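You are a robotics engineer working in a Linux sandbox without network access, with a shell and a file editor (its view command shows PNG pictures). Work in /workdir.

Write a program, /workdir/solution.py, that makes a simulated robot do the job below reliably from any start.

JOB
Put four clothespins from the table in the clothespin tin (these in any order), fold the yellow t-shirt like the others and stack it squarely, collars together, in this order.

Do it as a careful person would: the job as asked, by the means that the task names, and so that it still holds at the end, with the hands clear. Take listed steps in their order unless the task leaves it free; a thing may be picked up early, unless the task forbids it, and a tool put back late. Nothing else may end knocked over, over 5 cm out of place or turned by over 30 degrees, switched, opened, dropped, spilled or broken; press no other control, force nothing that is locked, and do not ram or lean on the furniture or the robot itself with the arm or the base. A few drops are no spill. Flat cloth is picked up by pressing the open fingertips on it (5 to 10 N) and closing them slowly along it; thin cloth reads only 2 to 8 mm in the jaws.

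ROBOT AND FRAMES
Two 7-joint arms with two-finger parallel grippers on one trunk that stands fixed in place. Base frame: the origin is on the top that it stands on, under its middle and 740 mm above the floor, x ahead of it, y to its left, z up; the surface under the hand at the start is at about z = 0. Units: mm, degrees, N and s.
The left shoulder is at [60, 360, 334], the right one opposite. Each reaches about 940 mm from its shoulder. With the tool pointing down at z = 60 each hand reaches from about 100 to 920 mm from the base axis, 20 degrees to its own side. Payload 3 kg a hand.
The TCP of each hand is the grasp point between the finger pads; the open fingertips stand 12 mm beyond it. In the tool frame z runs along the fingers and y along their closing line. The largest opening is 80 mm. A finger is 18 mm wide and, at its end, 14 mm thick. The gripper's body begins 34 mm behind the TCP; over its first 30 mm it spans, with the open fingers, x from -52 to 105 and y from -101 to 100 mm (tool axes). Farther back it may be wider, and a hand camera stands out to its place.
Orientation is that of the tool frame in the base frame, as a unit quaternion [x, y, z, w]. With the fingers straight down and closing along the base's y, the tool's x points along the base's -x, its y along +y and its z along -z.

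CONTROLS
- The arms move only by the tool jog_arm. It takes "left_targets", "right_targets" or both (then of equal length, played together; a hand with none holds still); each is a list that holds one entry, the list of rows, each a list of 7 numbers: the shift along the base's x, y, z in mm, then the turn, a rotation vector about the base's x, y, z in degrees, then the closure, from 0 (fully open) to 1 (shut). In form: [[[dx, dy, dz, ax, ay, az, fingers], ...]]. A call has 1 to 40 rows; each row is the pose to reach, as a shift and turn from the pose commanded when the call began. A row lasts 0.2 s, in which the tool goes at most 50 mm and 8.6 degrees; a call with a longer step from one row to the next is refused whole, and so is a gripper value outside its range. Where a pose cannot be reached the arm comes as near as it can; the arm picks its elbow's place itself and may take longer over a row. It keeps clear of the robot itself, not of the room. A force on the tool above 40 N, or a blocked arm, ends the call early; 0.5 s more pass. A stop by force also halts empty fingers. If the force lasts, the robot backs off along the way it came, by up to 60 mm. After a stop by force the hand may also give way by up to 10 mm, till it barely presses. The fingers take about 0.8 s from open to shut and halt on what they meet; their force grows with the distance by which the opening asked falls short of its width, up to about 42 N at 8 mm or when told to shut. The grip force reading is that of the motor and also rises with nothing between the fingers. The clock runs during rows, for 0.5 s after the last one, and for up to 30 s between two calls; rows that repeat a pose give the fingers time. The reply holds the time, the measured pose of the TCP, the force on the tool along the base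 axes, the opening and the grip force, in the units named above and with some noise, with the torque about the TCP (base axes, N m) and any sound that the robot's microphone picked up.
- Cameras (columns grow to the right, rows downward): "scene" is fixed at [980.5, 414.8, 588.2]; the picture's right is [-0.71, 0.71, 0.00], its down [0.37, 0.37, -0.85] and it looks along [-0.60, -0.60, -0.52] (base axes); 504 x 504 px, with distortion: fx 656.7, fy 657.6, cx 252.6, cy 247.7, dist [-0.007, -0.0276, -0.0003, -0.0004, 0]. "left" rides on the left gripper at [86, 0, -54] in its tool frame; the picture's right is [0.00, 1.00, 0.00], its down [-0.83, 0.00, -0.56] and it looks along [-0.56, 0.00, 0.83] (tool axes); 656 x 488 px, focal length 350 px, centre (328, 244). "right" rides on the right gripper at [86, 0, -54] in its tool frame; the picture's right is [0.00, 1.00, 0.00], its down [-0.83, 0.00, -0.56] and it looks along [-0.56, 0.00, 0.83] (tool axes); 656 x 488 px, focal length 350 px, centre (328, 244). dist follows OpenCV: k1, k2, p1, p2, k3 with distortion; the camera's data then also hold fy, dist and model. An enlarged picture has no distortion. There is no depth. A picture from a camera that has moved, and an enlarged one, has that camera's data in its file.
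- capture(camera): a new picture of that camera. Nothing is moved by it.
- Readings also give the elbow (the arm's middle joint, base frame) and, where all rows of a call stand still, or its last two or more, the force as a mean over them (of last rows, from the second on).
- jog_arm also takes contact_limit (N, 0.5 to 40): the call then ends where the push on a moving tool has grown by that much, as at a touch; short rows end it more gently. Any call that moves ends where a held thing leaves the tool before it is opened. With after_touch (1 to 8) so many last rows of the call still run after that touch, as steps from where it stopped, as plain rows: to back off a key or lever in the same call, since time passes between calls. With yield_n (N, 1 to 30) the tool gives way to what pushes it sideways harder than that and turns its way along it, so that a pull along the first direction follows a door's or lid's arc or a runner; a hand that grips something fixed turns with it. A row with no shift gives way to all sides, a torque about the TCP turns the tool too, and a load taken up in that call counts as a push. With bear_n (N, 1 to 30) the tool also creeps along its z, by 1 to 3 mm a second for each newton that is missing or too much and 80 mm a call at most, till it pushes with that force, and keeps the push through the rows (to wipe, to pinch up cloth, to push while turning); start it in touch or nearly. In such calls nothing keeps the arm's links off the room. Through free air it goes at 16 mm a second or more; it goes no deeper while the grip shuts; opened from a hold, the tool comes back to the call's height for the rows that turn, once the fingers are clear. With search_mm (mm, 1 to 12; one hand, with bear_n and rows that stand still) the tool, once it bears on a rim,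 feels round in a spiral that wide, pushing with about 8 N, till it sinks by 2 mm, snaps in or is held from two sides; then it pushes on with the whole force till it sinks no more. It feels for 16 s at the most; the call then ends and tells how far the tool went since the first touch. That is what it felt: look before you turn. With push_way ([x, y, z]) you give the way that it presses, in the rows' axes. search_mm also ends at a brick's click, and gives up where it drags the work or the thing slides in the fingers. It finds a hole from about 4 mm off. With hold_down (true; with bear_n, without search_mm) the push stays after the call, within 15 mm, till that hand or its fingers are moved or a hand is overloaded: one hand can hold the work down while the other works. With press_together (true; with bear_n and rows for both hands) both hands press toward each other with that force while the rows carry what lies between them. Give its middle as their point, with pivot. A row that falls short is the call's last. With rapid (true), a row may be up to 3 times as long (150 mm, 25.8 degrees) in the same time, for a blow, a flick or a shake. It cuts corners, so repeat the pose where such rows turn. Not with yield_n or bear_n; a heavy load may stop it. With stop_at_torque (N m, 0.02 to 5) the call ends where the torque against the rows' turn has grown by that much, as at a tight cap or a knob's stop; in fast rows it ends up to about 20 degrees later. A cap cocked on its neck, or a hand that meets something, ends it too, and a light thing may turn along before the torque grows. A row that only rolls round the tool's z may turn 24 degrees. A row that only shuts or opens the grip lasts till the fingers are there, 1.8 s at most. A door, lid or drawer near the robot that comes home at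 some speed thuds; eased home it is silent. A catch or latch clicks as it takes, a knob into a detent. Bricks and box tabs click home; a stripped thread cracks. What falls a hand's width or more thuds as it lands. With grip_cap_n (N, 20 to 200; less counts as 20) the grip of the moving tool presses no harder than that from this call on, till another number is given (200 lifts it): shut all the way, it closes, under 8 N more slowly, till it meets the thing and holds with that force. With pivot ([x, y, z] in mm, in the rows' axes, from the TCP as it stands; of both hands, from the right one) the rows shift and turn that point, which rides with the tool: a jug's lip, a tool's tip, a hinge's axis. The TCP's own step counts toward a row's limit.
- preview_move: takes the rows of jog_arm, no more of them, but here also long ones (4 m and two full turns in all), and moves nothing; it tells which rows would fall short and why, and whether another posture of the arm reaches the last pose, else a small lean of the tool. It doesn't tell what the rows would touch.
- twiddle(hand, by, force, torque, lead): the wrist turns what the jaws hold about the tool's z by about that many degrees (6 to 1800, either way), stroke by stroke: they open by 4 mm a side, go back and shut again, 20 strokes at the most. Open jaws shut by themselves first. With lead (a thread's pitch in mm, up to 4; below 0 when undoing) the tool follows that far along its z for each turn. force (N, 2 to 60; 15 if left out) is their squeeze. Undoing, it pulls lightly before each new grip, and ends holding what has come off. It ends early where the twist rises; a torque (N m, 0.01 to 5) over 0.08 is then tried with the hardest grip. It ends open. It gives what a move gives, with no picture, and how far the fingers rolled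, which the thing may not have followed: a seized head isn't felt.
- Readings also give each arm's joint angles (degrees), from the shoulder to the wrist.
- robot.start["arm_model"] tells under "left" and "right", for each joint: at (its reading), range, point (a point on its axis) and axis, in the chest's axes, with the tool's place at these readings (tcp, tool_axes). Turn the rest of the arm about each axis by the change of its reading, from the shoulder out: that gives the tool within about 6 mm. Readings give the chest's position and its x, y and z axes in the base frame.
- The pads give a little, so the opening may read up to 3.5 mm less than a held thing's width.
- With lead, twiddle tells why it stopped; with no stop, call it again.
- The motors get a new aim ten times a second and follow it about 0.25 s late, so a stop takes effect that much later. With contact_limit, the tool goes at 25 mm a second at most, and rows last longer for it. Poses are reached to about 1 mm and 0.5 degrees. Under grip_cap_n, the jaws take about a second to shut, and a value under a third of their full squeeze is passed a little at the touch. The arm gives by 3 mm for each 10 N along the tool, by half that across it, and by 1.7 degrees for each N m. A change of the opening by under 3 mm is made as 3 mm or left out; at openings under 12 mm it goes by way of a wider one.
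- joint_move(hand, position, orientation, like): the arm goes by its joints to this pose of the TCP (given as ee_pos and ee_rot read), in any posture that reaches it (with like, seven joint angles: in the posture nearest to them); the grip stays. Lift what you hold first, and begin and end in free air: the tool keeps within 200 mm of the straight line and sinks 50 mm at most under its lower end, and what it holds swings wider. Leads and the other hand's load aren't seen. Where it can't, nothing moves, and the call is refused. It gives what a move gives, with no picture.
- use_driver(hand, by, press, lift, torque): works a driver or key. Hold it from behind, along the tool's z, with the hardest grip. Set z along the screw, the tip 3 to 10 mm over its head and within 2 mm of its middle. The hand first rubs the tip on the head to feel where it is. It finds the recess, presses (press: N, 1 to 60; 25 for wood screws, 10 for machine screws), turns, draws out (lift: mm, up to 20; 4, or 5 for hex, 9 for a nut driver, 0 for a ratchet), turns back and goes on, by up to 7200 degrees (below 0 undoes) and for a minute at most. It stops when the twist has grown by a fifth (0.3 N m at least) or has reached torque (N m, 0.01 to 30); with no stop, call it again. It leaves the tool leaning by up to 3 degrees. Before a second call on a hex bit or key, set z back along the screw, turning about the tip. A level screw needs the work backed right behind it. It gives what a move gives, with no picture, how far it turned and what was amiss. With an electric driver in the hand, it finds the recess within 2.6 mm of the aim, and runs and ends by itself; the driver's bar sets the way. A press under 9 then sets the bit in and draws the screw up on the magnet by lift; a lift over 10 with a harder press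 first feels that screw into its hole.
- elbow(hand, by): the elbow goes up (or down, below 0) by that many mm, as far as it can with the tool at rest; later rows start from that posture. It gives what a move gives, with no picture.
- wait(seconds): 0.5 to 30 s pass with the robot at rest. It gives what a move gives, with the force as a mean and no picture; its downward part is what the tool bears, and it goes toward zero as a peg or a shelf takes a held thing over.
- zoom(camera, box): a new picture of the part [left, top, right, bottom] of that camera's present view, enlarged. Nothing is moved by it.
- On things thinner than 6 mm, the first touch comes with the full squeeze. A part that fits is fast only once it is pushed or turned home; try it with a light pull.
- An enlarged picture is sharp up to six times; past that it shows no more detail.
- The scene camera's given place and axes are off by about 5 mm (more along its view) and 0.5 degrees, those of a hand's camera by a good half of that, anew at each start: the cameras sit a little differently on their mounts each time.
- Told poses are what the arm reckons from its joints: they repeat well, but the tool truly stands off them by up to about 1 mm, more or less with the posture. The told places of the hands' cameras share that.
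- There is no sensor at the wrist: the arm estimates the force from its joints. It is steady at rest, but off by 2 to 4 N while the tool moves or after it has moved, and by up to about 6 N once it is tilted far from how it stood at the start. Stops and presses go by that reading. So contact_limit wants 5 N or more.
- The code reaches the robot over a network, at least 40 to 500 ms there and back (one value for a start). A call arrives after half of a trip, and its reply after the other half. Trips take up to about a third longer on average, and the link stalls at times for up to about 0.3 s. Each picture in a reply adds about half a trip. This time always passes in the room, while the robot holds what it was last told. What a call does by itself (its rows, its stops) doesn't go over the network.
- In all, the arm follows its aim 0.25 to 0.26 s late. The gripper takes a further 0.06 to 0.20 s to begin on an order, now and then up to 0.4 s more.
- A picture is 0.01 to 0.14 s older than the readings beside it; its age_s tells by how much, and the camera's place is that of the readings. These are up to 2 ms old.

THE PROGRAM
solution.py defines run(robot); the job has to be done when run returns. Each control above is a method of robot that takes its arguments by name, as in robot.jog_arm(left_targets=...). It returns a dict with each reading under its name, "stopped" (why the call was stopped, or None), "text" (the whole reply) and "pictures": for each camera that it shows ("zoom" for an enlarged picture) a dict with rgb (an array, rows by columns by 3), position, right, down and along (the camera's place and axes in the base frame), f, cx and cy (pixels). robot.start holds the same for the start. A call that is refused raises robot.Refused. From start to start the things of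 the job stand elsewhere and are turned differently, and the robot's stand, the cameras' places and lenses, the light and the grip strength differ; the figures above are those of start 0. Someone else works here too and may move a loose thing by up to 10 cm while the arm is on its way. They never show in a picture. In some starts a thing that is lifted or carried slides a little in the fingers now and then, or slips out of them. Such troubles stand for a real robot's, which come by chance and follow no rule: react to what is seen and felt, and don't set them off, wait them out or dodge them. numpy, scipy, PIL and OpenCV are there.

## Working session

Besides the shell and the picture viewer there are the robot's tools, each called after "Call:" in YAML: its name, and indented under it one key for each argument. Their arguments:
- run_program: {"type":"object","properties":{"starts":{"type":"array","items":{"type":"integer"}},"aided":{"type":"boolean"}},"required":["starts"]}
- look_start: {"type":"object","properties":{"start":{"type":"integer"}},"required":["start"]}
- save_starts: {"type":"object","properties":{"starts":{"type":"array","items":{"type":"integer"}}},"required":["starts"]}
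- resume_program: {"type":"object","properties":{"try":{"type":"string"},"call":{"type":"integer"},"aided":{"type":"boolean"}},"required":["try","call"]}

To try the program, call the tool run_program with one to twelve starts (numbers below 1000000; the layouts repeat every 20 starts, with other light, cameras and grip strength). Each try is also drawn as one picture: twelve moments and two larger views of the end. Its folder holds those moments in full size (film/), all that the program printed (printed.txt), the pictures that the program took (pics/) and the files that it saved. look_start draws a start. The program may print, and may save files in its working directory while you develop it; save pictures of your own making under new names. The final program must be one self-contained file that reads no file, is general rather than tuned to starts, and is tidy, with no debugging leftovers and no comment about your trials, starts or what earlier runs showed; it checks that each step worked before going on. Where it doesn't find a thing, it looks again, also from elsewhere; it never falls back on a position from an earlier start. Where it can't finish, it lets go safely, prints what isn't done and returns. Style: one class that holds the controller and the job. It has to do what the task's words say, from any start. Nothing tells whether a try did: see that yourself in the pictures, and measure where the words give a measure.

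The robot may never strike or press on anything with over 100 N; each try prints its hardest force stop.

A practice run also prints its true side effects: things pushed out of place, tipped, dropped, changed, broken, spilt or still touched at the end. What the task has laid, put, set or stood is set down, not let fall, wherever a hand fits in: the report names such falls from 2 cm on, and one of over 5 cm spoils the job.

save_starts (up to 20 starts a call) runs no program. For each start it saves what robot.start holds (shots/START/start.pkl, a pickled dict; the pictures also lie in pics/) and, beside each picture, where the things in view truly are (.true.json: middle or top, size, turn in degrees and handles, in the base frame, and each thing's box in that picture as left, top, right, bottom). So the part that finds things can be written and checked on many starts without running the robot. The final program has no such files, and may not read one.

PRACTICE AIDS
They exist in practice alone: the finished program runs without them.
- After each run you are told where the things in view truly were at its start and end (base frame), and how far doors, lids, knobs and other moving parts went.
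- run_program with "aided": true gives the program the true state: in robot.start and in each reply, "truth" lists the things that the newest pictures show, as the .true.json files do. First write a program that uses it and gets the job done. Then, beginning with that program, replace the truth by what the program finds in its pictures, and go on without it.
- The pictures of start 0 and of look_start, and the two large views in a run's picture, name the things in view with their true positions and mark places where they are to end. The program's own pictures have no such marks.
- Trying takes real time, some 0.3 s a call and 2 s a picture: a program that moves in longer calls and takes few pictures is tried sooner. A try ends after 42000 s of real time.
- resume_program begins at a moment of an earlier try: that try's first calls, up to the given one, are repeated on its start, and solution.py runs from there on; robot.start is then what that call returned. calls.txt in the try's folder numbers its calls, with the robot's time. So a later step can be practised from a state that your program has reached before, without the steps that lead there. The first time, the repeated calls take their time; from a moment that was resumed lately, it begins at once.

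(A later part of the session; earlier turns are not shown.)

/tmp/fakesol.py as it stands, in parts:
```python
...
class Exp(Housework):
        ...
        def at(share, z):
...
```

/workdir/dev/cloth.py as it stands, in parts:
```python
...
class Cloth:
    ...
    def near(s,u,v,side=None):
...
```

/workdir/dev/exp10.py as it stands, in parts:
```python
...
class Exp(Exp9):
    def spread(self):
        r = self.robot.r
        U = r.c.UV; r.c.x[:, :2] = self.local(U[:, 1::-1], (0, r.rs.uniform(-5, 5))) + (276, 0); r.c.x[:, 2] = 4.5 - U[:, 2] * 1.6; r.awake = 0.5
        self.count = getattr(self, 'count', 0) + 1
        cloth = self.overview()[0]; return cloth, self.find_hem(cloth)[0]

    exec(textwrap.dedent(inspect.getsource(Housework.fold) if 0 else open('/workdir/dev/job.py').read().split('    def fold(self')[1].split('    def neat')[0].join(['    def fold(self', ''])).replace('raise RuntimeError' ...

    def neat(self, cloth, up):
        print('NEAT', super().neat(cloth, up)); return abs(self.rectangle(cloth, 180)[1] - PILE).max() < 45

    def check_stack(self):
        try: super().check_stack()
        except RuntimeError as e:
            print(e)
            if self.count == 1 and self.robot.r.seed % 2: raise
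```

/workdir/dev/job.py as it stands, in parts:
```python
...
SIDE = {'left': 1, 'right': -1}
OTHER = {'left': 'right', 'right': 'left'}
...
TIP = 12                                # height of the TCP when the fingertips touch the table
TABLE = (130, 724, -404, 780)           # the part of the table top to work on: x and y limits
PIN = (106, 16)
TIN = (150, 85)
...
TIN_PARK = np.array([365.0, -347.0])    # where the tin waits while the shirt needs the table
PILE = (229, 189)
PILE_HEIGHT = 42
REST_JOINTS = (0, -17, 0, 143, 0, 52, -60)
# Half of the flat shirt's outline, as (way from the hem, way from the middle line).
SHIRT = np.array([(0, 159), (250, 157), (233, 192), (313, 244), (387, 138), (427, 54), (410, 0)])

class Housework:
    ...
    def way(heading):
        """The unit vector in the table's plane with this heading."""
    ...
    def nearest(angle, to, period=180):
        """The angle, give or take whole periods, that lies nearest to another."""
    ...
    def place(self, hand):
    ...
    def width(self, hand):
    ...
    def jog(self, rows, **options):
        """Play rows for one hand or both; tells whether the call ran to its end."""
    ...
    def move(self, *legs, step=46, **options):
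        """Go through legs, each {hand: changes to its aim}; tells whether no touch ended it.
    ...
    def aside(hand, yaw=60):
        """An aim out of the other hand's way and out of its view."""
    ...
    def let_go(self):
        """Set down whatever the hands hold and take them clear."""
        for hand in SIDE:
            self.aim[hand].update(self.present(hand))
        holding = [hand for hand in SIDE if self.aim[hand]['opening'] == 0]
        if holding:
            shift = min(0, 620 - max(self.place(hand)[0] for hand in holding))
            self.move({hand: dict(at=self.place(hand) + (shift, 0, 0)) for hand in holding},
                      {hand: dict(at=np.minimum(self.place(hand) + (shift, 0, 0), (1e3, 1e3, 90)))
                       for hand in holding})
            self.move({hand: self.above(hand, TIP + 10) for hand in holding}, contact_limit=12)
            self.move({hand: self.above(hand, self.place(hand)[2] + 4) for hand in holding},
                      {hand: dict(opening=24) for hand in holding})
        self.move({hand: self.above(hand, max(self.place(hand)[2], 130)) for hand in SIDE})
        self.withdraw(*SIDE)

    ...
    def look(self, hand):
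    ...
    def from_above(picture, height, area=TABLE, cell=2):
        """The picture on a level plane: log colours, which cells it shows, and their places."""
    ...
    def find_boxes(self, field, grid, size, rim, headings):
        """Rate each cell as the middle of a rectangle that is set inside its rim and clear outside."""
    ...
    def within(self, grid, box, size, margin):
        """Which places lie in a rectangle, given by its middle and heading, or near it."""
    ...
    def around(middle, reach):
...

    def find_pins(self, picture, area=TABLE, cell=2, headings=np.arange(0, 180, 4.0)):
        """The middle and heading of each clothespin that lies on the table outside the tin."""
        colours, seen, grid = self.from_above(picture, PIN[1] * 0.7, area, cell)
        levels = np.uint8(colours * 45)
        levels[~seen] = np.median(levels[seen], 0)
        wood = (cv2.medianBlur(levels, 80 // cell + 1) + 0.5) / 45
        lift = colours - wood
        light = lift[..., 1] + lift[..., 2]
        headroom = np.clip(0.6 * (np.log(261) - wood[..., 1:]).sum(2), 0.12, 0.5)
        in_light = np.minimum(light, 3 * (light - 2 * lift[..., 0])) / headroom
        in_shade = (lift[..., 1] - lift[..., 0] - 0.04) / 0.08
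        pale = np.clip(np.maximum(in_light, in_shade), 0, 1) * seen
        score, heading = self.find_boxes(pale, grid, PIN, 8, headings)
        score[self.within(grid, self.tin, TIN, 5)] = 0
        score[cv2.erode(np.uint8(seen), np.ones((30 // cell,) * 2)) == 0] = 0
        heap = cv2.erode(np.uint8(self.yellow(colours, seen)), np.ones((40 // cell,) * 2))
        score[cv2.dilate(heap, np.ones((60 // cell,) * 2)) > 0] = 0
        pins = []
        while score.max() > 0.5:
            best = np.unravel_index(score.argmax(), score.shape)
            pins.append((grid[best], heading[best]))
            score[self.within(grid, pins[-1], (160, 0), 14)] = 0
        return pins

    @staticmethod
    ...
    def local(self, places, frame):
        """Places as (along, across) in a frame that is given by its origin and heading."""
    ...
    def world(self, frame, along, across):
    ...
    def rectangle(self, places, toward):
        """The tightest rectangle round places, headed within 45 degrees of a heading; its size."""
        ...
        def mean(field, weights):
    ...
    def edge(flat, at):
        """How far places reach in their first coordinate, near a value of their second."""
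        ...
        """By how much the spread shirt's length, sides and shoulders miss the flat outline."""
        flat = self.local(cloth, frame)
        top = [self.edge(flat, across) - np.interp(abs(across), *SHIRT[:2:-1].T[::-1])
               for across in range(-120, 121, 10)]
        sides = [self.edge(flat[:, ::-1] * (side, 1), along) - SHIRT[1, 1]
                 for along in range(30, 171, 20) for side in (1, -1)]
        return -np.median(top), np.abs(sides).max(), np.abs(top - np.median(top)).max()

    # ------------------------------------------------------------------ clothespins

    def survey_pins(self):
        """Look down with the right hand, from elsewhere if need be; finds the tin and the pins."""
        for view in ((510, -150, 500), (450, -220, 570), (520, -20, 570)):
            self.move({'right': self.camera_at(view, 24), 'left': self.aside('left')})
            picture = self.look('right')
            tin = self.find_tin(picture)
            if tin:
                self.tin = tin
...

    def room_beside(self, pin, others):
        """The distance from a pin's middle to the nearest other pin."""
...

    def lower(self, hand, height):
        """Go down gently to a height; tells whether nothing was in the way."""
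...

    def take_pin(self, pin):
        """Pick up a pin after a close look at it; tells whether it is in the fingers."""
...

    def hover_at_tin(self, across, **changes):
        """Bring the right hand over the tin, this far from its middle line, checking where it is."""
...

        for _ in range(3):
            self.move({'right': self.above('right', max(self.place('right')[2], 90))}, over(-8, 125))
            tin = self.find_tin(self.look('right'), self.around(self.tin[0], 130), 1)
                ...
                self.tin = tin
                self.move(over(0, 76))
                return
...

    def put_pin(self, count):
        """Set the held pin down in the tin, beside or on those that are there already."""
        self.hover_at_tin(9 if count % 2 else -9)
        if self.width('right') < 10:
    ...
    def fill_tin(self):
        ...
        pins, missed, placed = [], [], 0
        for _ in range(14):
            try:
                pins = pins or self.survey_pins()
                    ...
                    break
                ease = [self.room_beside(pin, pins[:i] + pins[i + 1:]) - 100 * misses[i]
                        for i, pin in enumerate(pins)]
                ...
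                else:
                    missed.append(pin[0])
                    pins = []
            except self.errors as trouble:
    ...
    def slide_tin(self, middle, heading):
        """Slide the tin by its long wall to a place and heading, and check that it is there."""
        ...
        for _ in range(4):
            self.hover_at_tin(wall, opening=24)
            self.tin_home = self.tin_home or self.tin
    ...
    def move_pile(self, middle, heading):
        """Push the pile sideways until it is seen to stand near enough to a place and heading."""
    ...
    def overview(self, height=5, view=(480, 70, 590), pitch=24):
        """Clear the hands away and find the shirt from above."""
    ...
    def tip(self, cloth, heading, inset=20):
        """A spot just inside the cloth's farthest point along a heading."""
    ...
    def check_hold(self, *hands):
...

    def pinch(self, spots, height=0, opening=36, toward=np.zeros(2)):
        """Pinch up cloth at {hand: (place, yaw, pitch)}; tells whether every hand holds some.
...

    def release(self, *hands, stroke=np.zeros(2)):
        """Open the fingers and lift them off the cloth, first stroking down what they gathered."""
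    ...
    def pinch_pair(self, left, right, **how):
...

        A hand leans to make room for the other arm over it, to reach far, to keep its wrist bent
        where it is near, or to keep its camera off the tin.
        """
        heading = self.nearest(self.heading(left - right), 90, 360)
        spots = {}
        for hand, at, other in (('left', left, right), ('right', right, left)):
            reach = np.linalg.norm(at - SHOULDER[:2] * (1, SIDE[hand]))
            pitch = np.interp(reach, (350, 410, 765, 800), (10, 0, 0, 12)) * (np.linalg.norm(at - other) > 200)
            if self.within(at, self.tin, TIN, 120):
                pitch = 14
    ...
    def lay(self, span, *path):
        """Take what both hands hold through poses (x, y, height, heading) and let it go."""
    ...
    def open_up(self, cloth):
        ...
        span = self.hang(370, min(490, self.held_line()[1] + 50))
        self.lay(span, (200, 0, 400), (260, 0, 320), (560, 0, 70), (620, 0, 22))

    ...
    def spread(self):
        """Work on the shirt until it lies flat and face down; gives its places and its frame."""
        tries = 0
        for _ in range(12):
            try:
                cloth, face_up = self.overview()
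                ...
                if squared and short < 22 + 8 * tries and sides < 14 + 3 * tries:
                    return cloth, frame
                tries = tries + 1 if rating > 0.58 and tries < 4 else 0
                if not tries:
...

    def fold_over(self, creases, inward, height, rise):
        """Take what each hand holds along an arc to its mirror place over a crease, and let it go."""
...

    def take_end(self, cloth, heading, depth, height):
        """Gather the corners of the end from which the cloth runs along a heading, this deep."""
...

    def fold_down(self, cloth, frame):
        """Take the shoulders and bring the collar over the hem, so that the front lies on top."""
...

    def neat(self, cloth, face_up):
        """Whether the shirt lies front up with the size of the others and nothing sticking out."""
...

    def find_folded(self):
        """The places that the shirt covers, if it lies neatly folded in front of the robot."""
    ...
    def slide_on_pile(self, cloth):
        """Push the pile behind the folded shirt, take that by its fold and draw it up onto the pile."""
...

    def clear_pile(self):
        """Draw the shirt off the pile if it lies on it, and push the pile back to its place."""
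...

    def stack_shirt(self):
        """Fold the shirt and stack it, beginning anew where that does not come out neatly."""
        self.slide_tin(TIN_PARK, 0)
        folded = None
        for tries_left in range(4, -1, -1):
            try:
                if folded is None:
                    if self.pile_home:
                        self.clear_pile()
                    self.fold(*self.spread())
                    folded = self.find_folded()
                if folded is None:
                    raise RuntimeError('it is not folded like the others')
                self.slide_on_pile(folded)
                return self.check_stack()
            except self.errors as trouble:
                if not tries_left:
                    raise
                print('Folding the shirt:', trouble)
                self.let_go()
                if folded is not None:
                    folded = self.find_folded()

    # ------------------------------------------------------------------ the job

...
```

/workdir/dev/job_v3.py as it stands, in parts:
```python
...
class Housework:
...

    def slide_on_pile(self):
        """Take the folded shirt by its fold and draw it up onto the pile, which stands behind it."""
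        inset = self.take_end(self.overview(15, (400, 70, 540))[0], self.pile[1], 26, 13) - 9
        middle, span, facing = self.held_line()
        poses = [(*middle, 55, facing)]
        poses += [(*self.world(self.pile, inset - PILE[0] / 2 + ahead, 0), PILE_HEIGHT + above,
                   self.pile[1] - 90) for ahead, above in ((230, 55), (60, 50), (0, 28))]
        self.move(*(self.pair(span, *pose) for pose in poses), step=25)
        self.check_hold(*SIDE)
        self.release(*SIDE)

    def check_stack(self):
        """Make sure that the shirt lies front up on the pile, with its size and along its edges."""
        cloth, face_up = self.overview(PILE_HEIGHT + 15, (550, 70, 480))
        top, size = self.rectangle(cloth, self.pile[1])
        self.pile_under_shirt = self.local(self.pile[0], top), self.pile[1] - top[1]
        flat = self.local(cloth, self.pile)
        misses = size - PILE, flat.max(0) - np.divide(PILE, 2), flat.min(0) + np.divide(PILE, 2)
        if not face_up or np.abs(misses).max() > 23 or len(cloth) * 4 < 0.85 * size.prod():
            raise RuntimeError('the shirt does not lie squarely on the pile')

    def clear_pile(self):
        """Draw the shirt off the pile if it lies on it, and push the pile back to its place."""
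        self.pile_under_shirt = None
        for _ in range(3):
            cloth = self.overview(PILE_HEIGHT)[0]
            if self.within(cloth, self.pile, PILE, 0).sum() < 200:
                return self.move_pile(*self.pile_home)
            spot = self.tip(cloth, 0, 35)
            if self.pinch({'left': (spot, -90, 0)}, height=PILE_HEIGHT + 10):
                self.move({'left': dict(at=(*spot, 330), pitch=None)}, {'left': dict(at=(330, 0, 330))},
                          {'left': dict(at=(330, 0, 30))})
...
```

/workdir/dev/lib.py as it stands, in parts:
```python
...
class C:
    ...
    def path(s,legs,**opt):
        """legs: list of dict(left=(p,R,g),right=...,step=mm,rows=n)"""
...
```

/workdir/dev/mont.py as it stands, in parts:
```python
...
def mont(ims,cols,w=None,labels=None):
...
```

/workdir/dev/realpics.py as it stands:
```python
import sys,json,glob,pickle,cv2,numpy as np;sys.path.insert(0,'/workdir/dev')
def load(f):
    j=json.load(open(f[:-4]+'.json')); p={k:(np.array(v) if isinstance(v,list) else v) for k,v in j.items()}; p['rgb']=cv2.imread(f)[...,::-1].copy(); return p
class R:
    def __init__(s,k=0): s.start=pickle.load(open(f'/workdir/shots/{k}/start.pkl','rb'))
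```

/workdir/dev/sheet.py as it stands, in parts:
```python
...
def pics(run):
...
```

View /tmp/a.png

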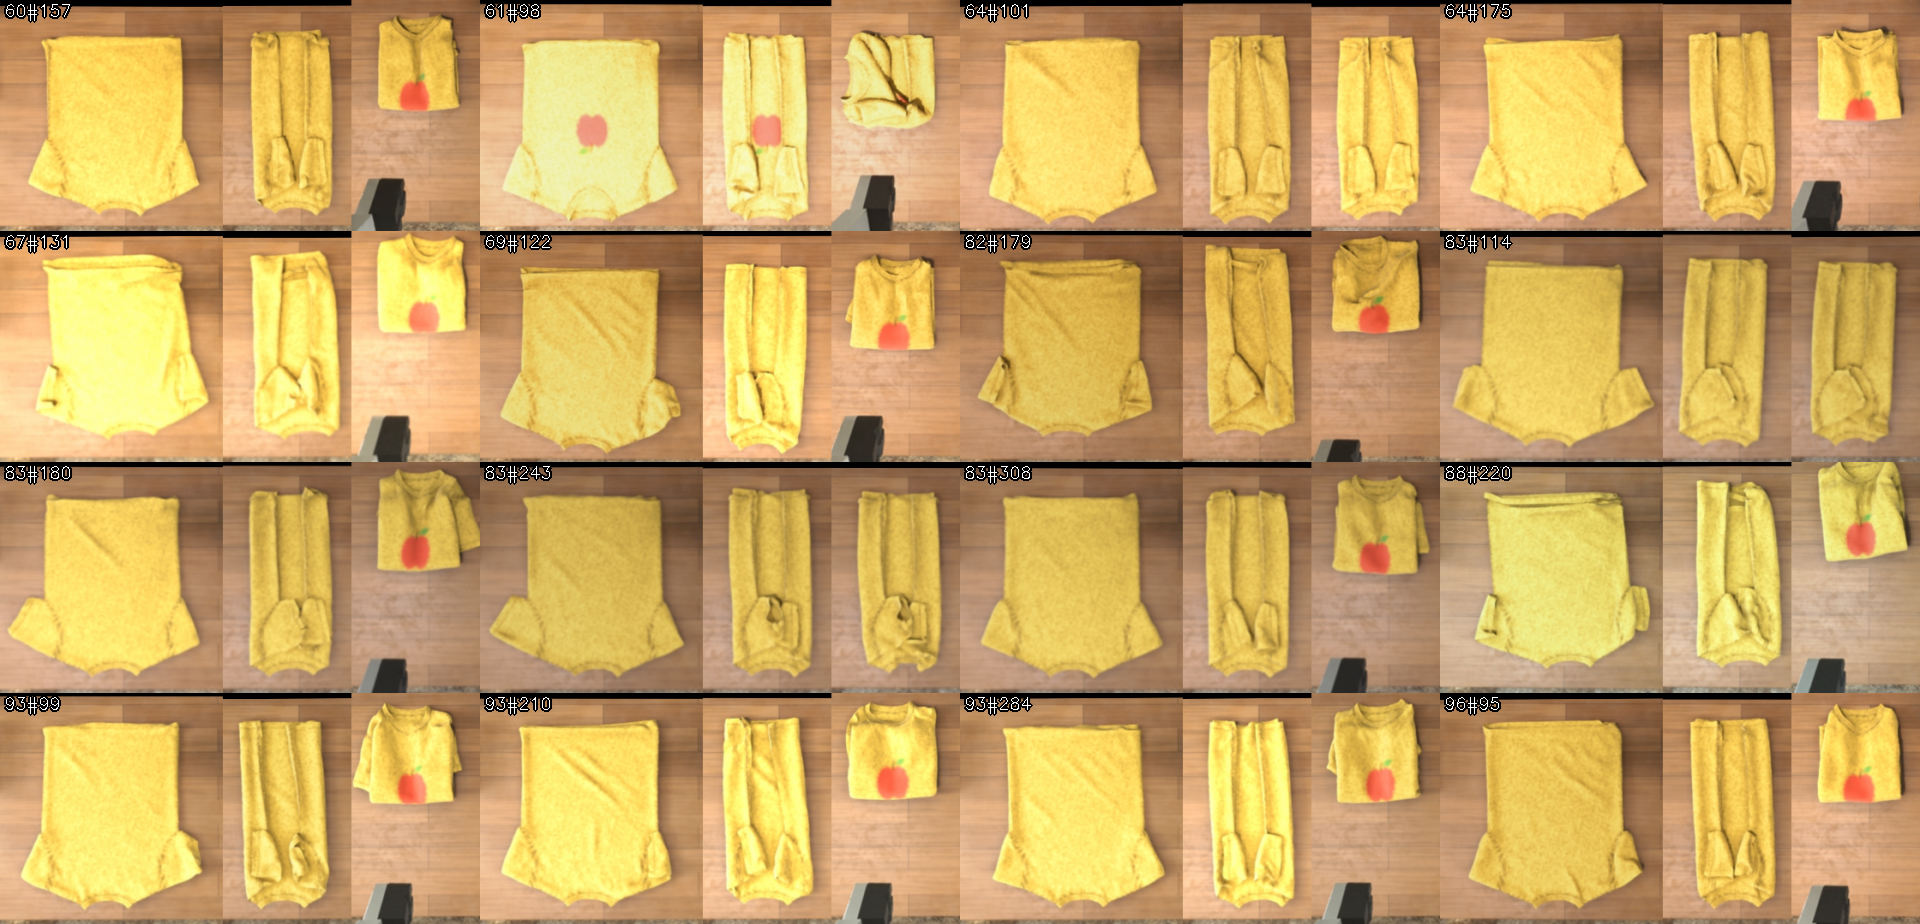

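```bash
cd /workdir; cat > /tmp/f2.py <<'E'
import sys,re,glob,cv2,numpy as np,pickle;sys.path.insert(0,'/workdir/dev')
from sheet import pics
from realpics import load
from mont import mont
ims=[];lab=[]
for name in ('013_start82','013_start88','013_start96','012_start67'):
    L=open('/workdir/runs/'+name+'/printed.txt').read().split('\n'); P=dict(pics(name)); caps=[]
    for l in L:
        if l.startswith('#') and 'capture' in l: caps.append(int(l.split()[0][1:]))
        if l.startswith('STACK'):
            for n,box in ((caps[-2],(150,20,370,240)),(caps[-1],(150,100,400,350))):
                im=cv2.imread(P[n]); g=im.astype(float); m=(g[...,1]-g[...,0]>70)&(g[...,2]-g[...,1]<45); m[340:]=0
                y,x=np.median(np.argwhere(m),0).astype(int); im=cv2.getRectSubPix(im,(240,240),(float(x),float(y)))
                ims.append(cv2.resize(im,None,fx=2,fy=2,interpolation=cv2.INTER_CUBIC)); lab.append(name[9:]+'#%d'%n)
cv2.imwrite('/tmp/a.png',mont(ims,4,None,lab))
E
rm -f /tmp/a.png; python3 /tmp/f2.py; sed -n '/^#129 /,/^#136 /p' runs/013_start96/printed.txt | cut -c1-200; ls runs/011_start3/pics | tail -20
```

```text
#129 pinch jog_arm real26 t=342.8 18r  L[439.  85.  30.] w33.8 F[0. 1. 0.] j[  9.  27.  22. 140. -32.  18. -29.] R[443. -61.  30.] w33.9 F[-0. -0.  2.] j[ 31.  26.   5. 138.  -8.  17. -48.]  
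#130 pinch jog_arm real111 t=345.6 11r {'bear_n': 8} L[426.  84.  22.] w8.1 F[5. 1. 9.] j[ 11.  27.  20. 141. -34.  16. -26.] R[431. -61.  23.] w7.2 F[3. 0. 6.] j[ 32.  26.   5. 140.  -9.  14. -47.]  
#131 slide_on_pile jog_arm real204 t=350.0 19r  L[718.  92.  67.] w7.3 F[-0.  0.  3.] j[ -2.  54.  31.  84. -32.  51. -50.] R[720. -54.  68.] w7.2 F[-1. -0.  2.] j[ 21.  51.   5.  80.  -6.  49. -63.] 
#132 release jog_arm real85 t=351.9 4r  L[720.  91. 154.] w34.3 F[ 2.  1. -0.] j[ -7.  47.  38.  85. -32.  59. -50.] R[724. -53. 155.] w34.1 F[ 0. -0.  1.] j[ 20.  44.   6.  80.  -5.  57. -64.]  
#133 withdraw jog_arm real8 t=354.5 10r  L[480. 380. 270.] w34.3 F[ 2. -0. -1.] j[-40. -22.  37. 147.  16.  52. -76.] R[ 479. -379.  269.] w34.1 F[1. 1. 0.] j[  5. -18.  -8. 148.  -3.  49. -61.]  
#134 withdraw joint_move real6 t=356.4 {'hand': 'left', 'position': [479.6, 380.0, 270.0], 'orientation': [0.5, 0.866, 0.0, 0.001], 'like': [0, -17, 0, 143, 0, 52, -60]} L[480. 380. 270.] w34.3 F[ 2. 
#135 overview jog_arm real8 t=358.9 9r  L[633.  70. 405.] w34.3 F[ 1.  3. -1.] j[ 15.  28.  13.  67.   1. 100.  28.]  
#136 overview capture real1 
179_scene.json
179_scene.png
182_left.json
182_left.png
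183_right.json
183_right.png
185_left.json
185_left.png
186_scene.json
186_scene.png
191_left.json
191_left.png
192_scene.json
192_scene.png
194_left.json
194_left.png
202_left.json
202_left.png
207_left.json
207_left.png
```

View /tmp/a.png

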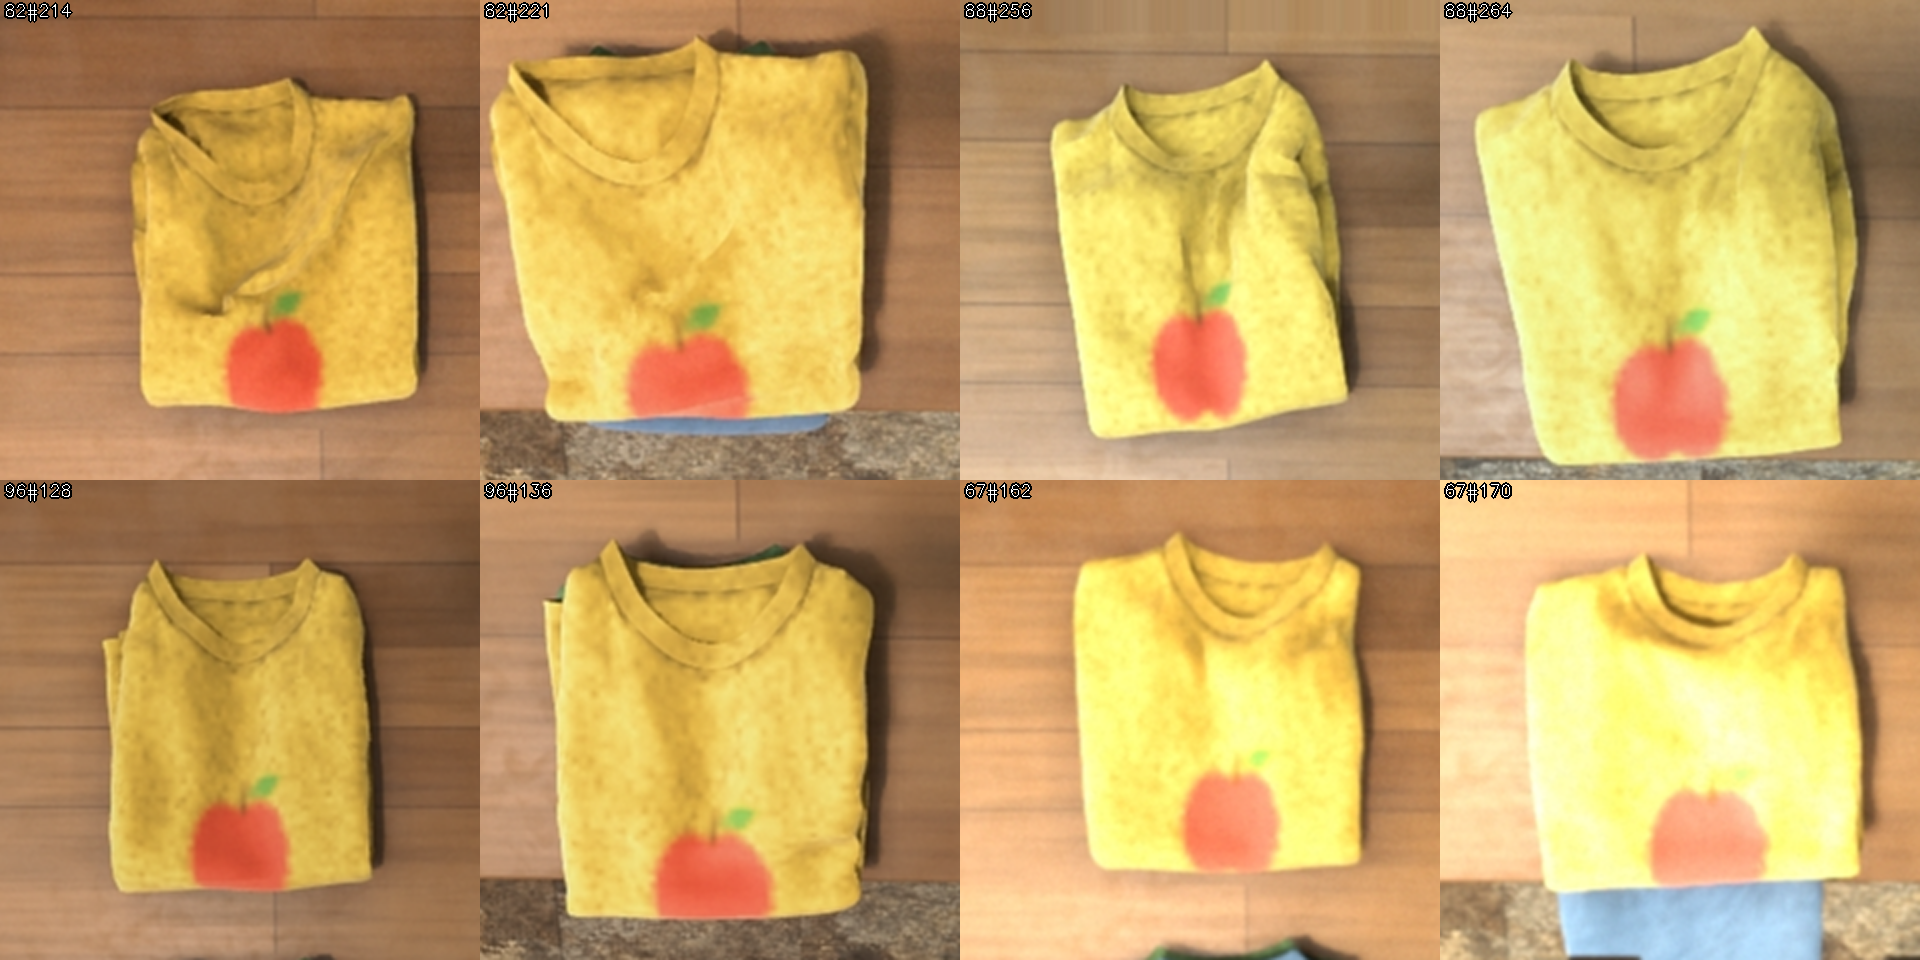

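```bash
cd /workdir; python3 - <<'E'
s=open('dev/job.py').read()
def rep(a,b):
    global s
    assert s.count(a)==1,(s.count(a),a)
    s=s.replace(a,b)
def cut(a,b,new):
    global s
    i=s.index(a); j=s.index(b,i); s=s[:i]+new+s[j:]

rep("""PILE_HEIGHT = 42
""","""PILE_HEIGHT = 42
STRIP = (432, 183)                      # the shirt with its sides folded in; it widens on the pile
PATIENCE = 1200                         # seconds after which the folding is not begun anew
""")

# ---- letting go
cut("        holding = [hand for hand in SIDE if self.aim[hand]['opening'] == 0]","            self.move({hand: self.above(hand, TIP + 10)",
"""        holding = [hand for hand in SIDE if self.aim[hand]['opening'] == 0 and self.width(hand) > 0.5]
        if holding:
            far, _, high = np.max([self.place(hand) for hand in holding], 0)
            if high > 150:
                self.move({hand: dict(at=self.place(hand) + (min(0, 540 - far), 0, 0)) for hand in holding})
                self.move({hand: self.above(hand, min(90, self.place(hand)[2])) for hand in holding})
""")

# ---- pins
cut("    def find_pins(","        levels = np.uint8(colours * 45)",'''    def find_pins(self, picture, near=None):
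        """The middle and heading of each clothespin outside the tin, or of those near a given one.

        From close by the hand's shadow may lie on a pin, where only its tint tells it from the wood.
        """
        area, cell = (self.around(near[0], 90), 1) if near else (TABLE, 2)
        headings = near[1] + np.arange(-10, 11, 2.0) if near else np.arange(-45, 135, 4.0)
        colours, seen, grid = self.from_above(picture, PIN[1] * 0.7, area, cell)
''')
cut("        in_light = np.minimum","        score[self.within(grid, self.tin, TIN, 5)] = 0",
"""        pale = np.minimum(light, 3 * (light - 2 * lift[..., 0])) / headroom
        if near:
            pale = np.maximum(pale, (lift[..., 1] - lift[..., 0] - 0.04) / 0.08)
        score, heading = self.find_boxes(np.clip(pale, 0, 1) * seen, grid, PIN, 8, headings)
""")
rep("        while score.max() > 0.5:\n","        while score.max() > (0.4 if near else 0.5):\n")
rep("""            score[self.within(grid, pins[-1], (160, 0), 14)] = 0
        return pins
""","""            score[self.within(grid, pins[-1], (160, 0), 14)] = 0
        return [pin for pin in pins if not near or self.within(pin[0], near, (70, 28), 0)]
""")
cut("    def room_beside(","    def lower(",'''    def best_grip(self, pin, pins):
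        """How much room the other pins leave the fingers at a pin, and how far from its middle."""
        along = np.linspace(-0.5, 0.5, 15)[:, None] * PIN[0]
        others = [other[0] + along * self.way(other[1]) for other in pins if other is not pin]

        def room(shift):
            return min([np.linalg.norm(other - self.world(pin, shift, across), axis=1).min()
                        for other in others for across in (21, -21)] + [28])

        return max((room(shift) - abs(shift) / 8, shift) for shift in range(-28, 29, 7))

''')
cut("    def take_pin(","    def hover_at_tin(",'''    def take_pin(self, pin, shift):
        """Pick up a pin after a close look at it; tells whether it is in the fingers.

        A finger that comes down on another pin draws that one aside.
        """
        self.move({'right': dict(at=(*pin[0], 105), yaw=pin[1], pitch=0, opening=28)})
        found = self.find_pins(self.look('right'), pin)
        if not found:
            return False
        spot = self.world(found[0], shift, 0)
        self.move({'right': dict(at=(*spot, 70), yaw=found[0][1])})
        if not self.within(spot, self.tin, TIN, 60):
            self.move({'right': self.above('right', 34)})
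        if self.lower('right', TIP + 6):
            self.move({'right': dict(opening=0)}, grip_cap_n=200)
            if 10 < self.width('right') < 21:
                return True
        elif self.place('right')[2] < TIP + 2 * PIN[1]:
            self.move({'right': self.above('right', self.place('right')[2] - 5)},
                      {'right': dict(opening=64)})
        self.move({'right': dict(opening=max(28, self.aim['right']['opening']))},
                  {'right': self.above('right', 90)})
        return False

''')
cut("    def hover_at_tin(","        for _ in range(3):\n            self.move({'right': self.above('right', max(self.place",'''    def hover_at_tin(self, along, across, **changes):
        """Bring the right hand over the tin, this far from its middle, checking where it is."""
        def over(along, height):
            return {'right': dict(at=(*self.world(self.tin, along, across), height),
                                  yaw=self.tin[1], pitch=0, **changes)}

''')
rep("self.move(over(0, 76))","self.move(over(along, 76))")
rep("    def put_pin(self, count):","    def put_pin(self, shift, count):")
rep("self.hover_at_tin(9 if count % 2 else -9)","self.hover_at_tin(shift, 9 if count % 2 else -9)")
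rep("self.hover_at_tin(wall, opening=24)","self.hover_at_tin(0, wall, opening=24)")
rep("        for _ in range(14):\n","        for _ in range(24):\n")
cut("                ease = [self.room_beside","                else:\n                    missed.append",
"""                grips = [self.best_grip(pin, pins) for pin in pins]
                best = np.argmax([room - 100 * count for (room, _), count in zip(grips, misses)])
                pin, shift = pins.pop(best), grips[best][1]
                if self.within(pin[0], self.tin, TIN, 40) and not self.tin_home:
                    self.slide_tin(TIN_PARK, 0)
                    pins = []
                elif self.take_pin(pin, shift):
                    self.put_pin(shift, placed)
                    placed += 1
""")

# ---- the middle line
rep("    # ------------------------------------------------------------------ clothespins\n",'''    def middle_line(self, cloth, frame):
        """The frame that leads from the middle of the spread shirt's hem to that of its collar."""
        flat = self.local(cloth, frame)
        across = np.arange(-120, 121, 4)
        top = np.array([self.edge(flat, at) for at in across])

        def misfit(shift):
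            rest = top - np.interp(abs(across - shift), *SHIRT[:2:-1].T[::-1])
            return np.abs(rest - np.polyval(np.polyfit(across, rest, 1), across)).mean()

        hem = self.world(frame, 0, flat[abs(flat[:, 0] - 40) < 20, 1].mean())
        collar = self.world(frame, SHIRT[-1, 0], min(range(-36, 37, 2), key=misfit))
        return hem, self.heading(collar - hem)

    # ------------------------------------------------------------------ clothespins
''')

# ---- pinching
cut("    def pinch(self","    def release(",'''    def pinch(self, spots, height=0, opening=36, toward=None):
        """Pinch up cloth at {hand: (place, yaw, pitch)}; tells whether every hand holds some.

        With a direction given, the finger on that side stands still and the other one gathers;
        else they gather in turns.  A bent arm presses stiffly, so it is set in touch beforehand.
        """
        def over(height, apart=0, least=0):
            return {hand: dict(at=(max(at[0], least), at[1] + apart * SIDE[hand], height), yaw=yaw,
                               pitch=pitch, opening=opening) for hand, (at, yaw, pitch) in spots.items()}

        def row(hand, count, gap):
            shift = (self.way(spots[hand][1] + 90) * 2.5 * (count % 2) if toward is None
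                     else toward * (opening - max(gap, 5)) / 2 + 0.2 * (count % 2))
            return *shift, 0, 0, 0, 0, 1 - gap / 80

        legs = [over(height + 85), over(height + TIP + 8)]
        if len(spots) == 2 and min(self.place(hand)[2] for hand in SIDE) > 200:
            legs.insert(0, over(200, max(0, 280 + spots['right'][0][1] - spots['left'][0][1]), 440))
        self.move(*legs)
        bent = [hand for hand in spots if self.now[hand + '_joint angles'][3] > 138
                and self.now[hand + '_wrist_force'][2] < 3]
        if bent and not height:
            self.move({hand: self.above(hand, TIP + 3) for hand in bent})
        gaps = [opening] * (5 if height else 2) + [*np.linspace(opening, 12, 5), 0]
        if not self.jog({hand: [row(hand, *each) for each in enumerate(gaps)] for hand in spots}, bear_n=8):
            self.jog({hand: [(0, 0, -1.5, 0, 0, 0, 1)] * 2 for hand in spots})
        for hand in spots:
            self.aim[hand].update(at=self.place(hand), opening=0)
        if all(1.75 < self.width(hand) < 15 for hand in spots):
            return True
        self.release(*spots)
        return False

''')
cut("        A hand leans to make room for the other arm over it, to reach far, to keep","        \"\"\"\n        heading = self.nearest(self.heading(left - right), 90, 360)\n        spots",
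"        A hand leans to reach far, to keep its camera off the tin, or to let the other arm over it.\n")
cut("            pitch = np.interp(reach, (350","            if self.within(at, self.tin, TIN, 120)","            pitch = np.interp(reach, (765, 800), (0, 12))\n")
rep("self.lay(span, (200, 0, 400), (260, 0, 320), (560, 0, 70), (620, 0, 22))","self.lay(span, (250, 0, 400), (310, 0, 320), (610, 0, 70), (670, 0, 22))")
rep("        tries = 0\n        for _ in range(12):\n","        tries = 0\n        while self.now['clock'] < PATIENCE:\n")
rep("                    return cloth, frame\n","                    return cloth, self.middle_line(cloth, frame)\n")

# ---- folding
cut("    def fold_over(","    def take_end(",'''    def fold_over(self, creases, inward, height, rise, stroke):
        """Take what each hand holds along an arc to its mirror place over a crease, and let it go."""
        def arc(hand, angle):
            start = self.place(hand)
            radius = (creases[hand] - start[:2]) @ inward
            return start + (*(inward * radius * (1 - np.cos(angle))),
                            (height - start[2]) * angle / np.pi + rise * radius * np.sin(angle))

        self.move(*({hand: dict(at=arc(hand, angle)) for hand in SIDE}
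                    for angle in np.linspace(0, np.pi, 9)[1:]), step=36)
        self.check_hold(*SIDE)
        self.release(*SIDE, stroke=stroke * inward)

    def fold_side(self, cloth, frame, hand, crease):
        """Fold the sleeve and hem corner on a hand's side over a line this far from the middle."""
        side = SIDE[hand]
        flat = self.local(cloth, frame) * (1, side)
        inward = self.way(frame[1] - 90 * side)
        for inset in (8, 16, 24):
            grips = {hand: self.tip(flat[abs(flat[:, 0] - 310) < 60], 90, inset + 8),
                     OTHER[hand]: (22, self.edge(flat[:, ::-1], 22) - inset)}
            if self.pinch({each: (self.world(frame, along, side * across), frame[1], 0)
                           for each, (along, across) in grips.items()}, opening=30, toward=inward):
                creases = {hand: self.world(frame, 0, side * (crease + 4)),
                           OTHER[hand]: self.world(frame, 0, side * (crease - 4))}
                return self.fold_over(creases, inward, height=26, rise=0.7, stroke=35)
        raise RuntimeError('the fingers missed the side of the shirt')

    def fold_sides(self):
        """Spread the shirt on the cleared table and fold both sides in, to the width of the others."""
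        if self.pile_home:
            self.clear_pile()
        cloth, frame = self.spread()
        self.fold_side(cloth, frame, 'left', STRIP[1] / 2)
        cloth = self.overview(8)[0]
        flat = self.local(cloth, frame)[:, ::-1]
        reach = np.array([self.edge(flat, along) for along in range(30, 371, 20)])
        if abs(reach - STRIP[1] / 2).max() > 25:
            return False
        self.fold_side(cloth, frame, 'right', STRIP[1] - np.median(reach))
        return True

''')
cut("    def fold_down(","    def neat(",'''    def fold_down(self):
        """Roll the collar over onto the hem, so low that the sleeves cannot swing out."""
        cloth, face_up = self.overview(8)
        frame, size = self.rectangle(cloth, 0)
        if face_up or (abs(size - STRIP) > (35, 24)).any() or len(cloth) * 4 < 0.86 * size.prod():
            return False
        depth = self.take_end(cloth, frame[1] + 180, 40, 5)
        crease = self.world(frame, size[0] / 2 - PILE[0] - 2 - depth / 2, 0)
        self.fold_over(dict.fromkeys(SIDE, crease), -self.way(frame[1]), height=34, rise=0.36,
                       stroke=depth + 6)
        return True

''')
cut("    def find_folded(","    def clear_pile(",'''    def slide_on_pile(self):
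        """Push the pile behind the folded shirt, take that by its fold and draw it up onto the pile."""
        for pile_in_line in (False, True):
            cloth, face_up = self.overview(15, (400, 70, 540))
            frame, size = self.rectangle(cloth, 180)
            behind = self.world(frame, -(size[0] + PILE[0]) / 2 - 50, 0)
            if not self.neat(cloth, face_up) or size[1] > PILE[1] + 19 or behind[0] > 680:
                return False
            if not pile_in_line:
                self.move_pile(behind, frame[1])
        self.take_end(cloth, frame[1], 26, 10)
        grips = {hand: self.local(self.place(hand)[:2], frame) for hand in SIDE}
        self.move({hand: self.above(hand, 55) for hand in SIDE},
                  *({hand: dict(at=(*self.world(self.pile, along + ahead, across), PILE_HEIGHT + above),
                                yaw=self.aim[hand]['yaw'] + self.pile[1] - frame[1], pitch=None)
                     for hand, (along, across) in grips.items()}
                    for ahead, above in ((204, 72), (54, 70), (9, 45), (-6, 28))), step=22)
        self.check_hold(*SIDE)
        self.release(*SIDE)
        return True

    def stacked(self):
        """Whether the shirt lies neatly on the pile and along its edges."""
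        cloth, face_up = self.overview(PILE_HEIGHT + 15, (565, 70, 480), 16)
        top = self.rectangle(cloth, self.pile[1])[0]
        self.pile_under_shirt = self.local(self.pile[0], top), self.pile[1] - top[1]
        flat = self.local(cloth, self.pile)
        misses = flat.max(0) - np.divide(PILE, 2), flat.min(0) + np.divide(PILE, 2)
        return self.neat(cloth, face_up) and np.abs(misses).max() < 22

''')
cut("    def stack_shirt(","    # ------------------------------------------------------------------ the job",'''    def stack_shirt(self):
        """Fold the shirt and stack it.

        Each step looks at the shirt and tells whether it lay as it should; if not, the work begins
        anew.  A step that only met with a mishap is tried again.
        """
        if np.linalg.norm(self.tin[0] - TIN_PARK) > 20:
            self.slide_tin(TIN_PARK, 0)
        steps = self.fold_sides, self.fold_down, self.slide_on_pile, self.stacked
        done = 0
        while done < len(steps):
            try:
                done = done + 1 if steps[done]() else 0
                if not done:
                    print('The shirt does not lie as it should; folding it anew.')
            except self.errors as trouble:
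                if self.now['clock'] > PATIENCE:
                    raise
                print('Folding the shirt:', trouble)
                self.let_go()

''')
open('dev/job.py','w').write(s)
E
python3 - <<'E'
import json,glob,numpy as np
for k in range(20):
    T={}
    for f in glob.glob(f'/workdir/shots/{k}/pics/*.true.json'):
        for o in json.load(open(f))['things']:
            if o['name'] in('clothespin','clothespin tin'): T[(o['name'],tuple(o['centre']))]=o
    tin=[o for o in T.values() if o['name']!='clothespin']
    if not tin: continue
    t=tin[0]; a=np.radians(t['yaw']); R=np.array([[np.cos(a),np.sin(a)],[-np.sin(a),np.cos(a)]])
    print(k,sorted(int(max(abs(R@(np.array(o['centre'][:2])-t['centre'][:2]))-(75,42))) for o in T.values() if o['name']=='clothespin')[:2],end='; ')
E
sed -n 1,14p runs/013_start88/printed.txt | cut -c1-160; cat dev/exp3.py
```

```text
0 [33, 202]; 1 [76, 178]; 2 [77, 155]; 3 [78, 182]; 4 [39, 129]; 5 [108, 211]; 6 [94, 197]; 7 [62, 85]; 8 [27, 89]; 9 [77, 124]; 10 [81, 157]; 11 [76, 163]; 12 [46, 109]; 13 [51, 96]; 14 [40, 137]; 15 [51, 119]; 16 [102, 128]; 17 [68, 175]; 18 [82, 140]; 19 [47, 164]; #1 survey_pins jog_arm real8 t=2.3 8r  L[480. 380. 270.] w79.9 F[-1. -1. -0.] j[ 10. -18. -13. 147.  -5.  50. -59.] R[ 566. -150.  416.] w79.9 F[ 0. -1. -2.] j[
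#2 survey_pins capture real2 
#3 take_pin jog_arm real15 t=6.8 12r  R[ 517. -226.  104.] w29.9 F[ 0. -2. -1.] j[  3.  13.  13. 142.  -6.  26. -67.]  
#4 take_pin capture real5 
#5 take_pin jog_arm real7 t=8.2 2r  R[ 519. -227.   62.] w30.3 F[-0. -2.  0.] j[  4.  20.  11. 140. -10.  21. -65.] stopped in row 2 (right hand): the force on 
Clothespins: a move fell short: stopped in row 2 (right hand): the force on the tool passed its limit at 65 N (the readings are from after the stop); the comman
#6 let_go jog_arm real5 t=9.2 2r  L[480. 380. 270.] w79.9 F[-1. -0. -0.] j[ 10. -18. -13. 147.  -5.  50. -59.] R[ 518. -228.  129.] w29.9 F[ 1. -1. -2.] j[  1. 
#7 withdraw jog_arm real9 t=11.8 5r  R[ 480. -379.  270.] w29.9 F[ 0. -2. -2.] j[ -8. -17.   6. 147.   2.  50. -64.]  stops so far: 1, the hardest at 65 N
#8 survey_pins jog_arm real9 t=14.1 8r  L[480. 380. 270.] w79.9 F[-1. -0.  0.] j[ 10. -18. -13. 147.  -5.  50. -59.] R[ 567. -150.  416.] w29.9 F[-1. -3. -1.] j
#9 survey_pins capture real2 
#10 take_pin jog_arm real13 t=18.4 12r  R[ 536. -309.  104.] w29.9 F[ 0. -0. -3.] j[-13.  14.  18. 142. -10.  26. -75.]  stops so far: 1, the hardest at 65 N
#11 take_pin capture real2 
#12 take_pin jog_arm real6 t=20.5 2r  R[ 539. -305.   34.] w29.9 F[ 1. -0. -0.] j[ -9.  26.  12. 138. -18.  17. -70.]  stops so far: 1, the hardest at 65 N
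#13 take_pin jog_arm real5 t=21.8 1r {'contact_limit': 12} R[ 539. -304.   18.] w29.9 F[ 0. -1. -2.] j[ -7.  28.  11. 138. -19.  16. -69.]  stops so far: 1, the


class Exp(Housework):
    def run(self, pins=True):
        global PILE_PARK
        PILE_PARK = 385
        try:
            self.fill_tin(); home = self.tin; print('home', home)
            self.slide_tin(TIN_PARK, 0); print('parked', self.tin)
            self.withdraw(*SIDE)
            self.now = self.robot.joint_move(hand='right', position=self.now['right_ee_pos'], orientation=self.now['right_ee_rot'], like=list(REST_JOINTS))
            self.look_at_pile(); first = self.pile; goal = self.pile_park(); print('pile', first, 'goal', goal)
            self.push_pile(*goal); self.look_at_pile(); print('pile', self.pile)
            self.push_pile(*first); self.look_at_pile(); print('pile', self.pile)
            self.withdraw('left')
            self.slide_tin(*home); print('back', self.tin)
            self.withdraw(*SIDE)
        except Exception:
            import traceback; traceback.print_exc(file=sys.stdout)


def run(robot):
    Exp(Logged(robot)).run()
```

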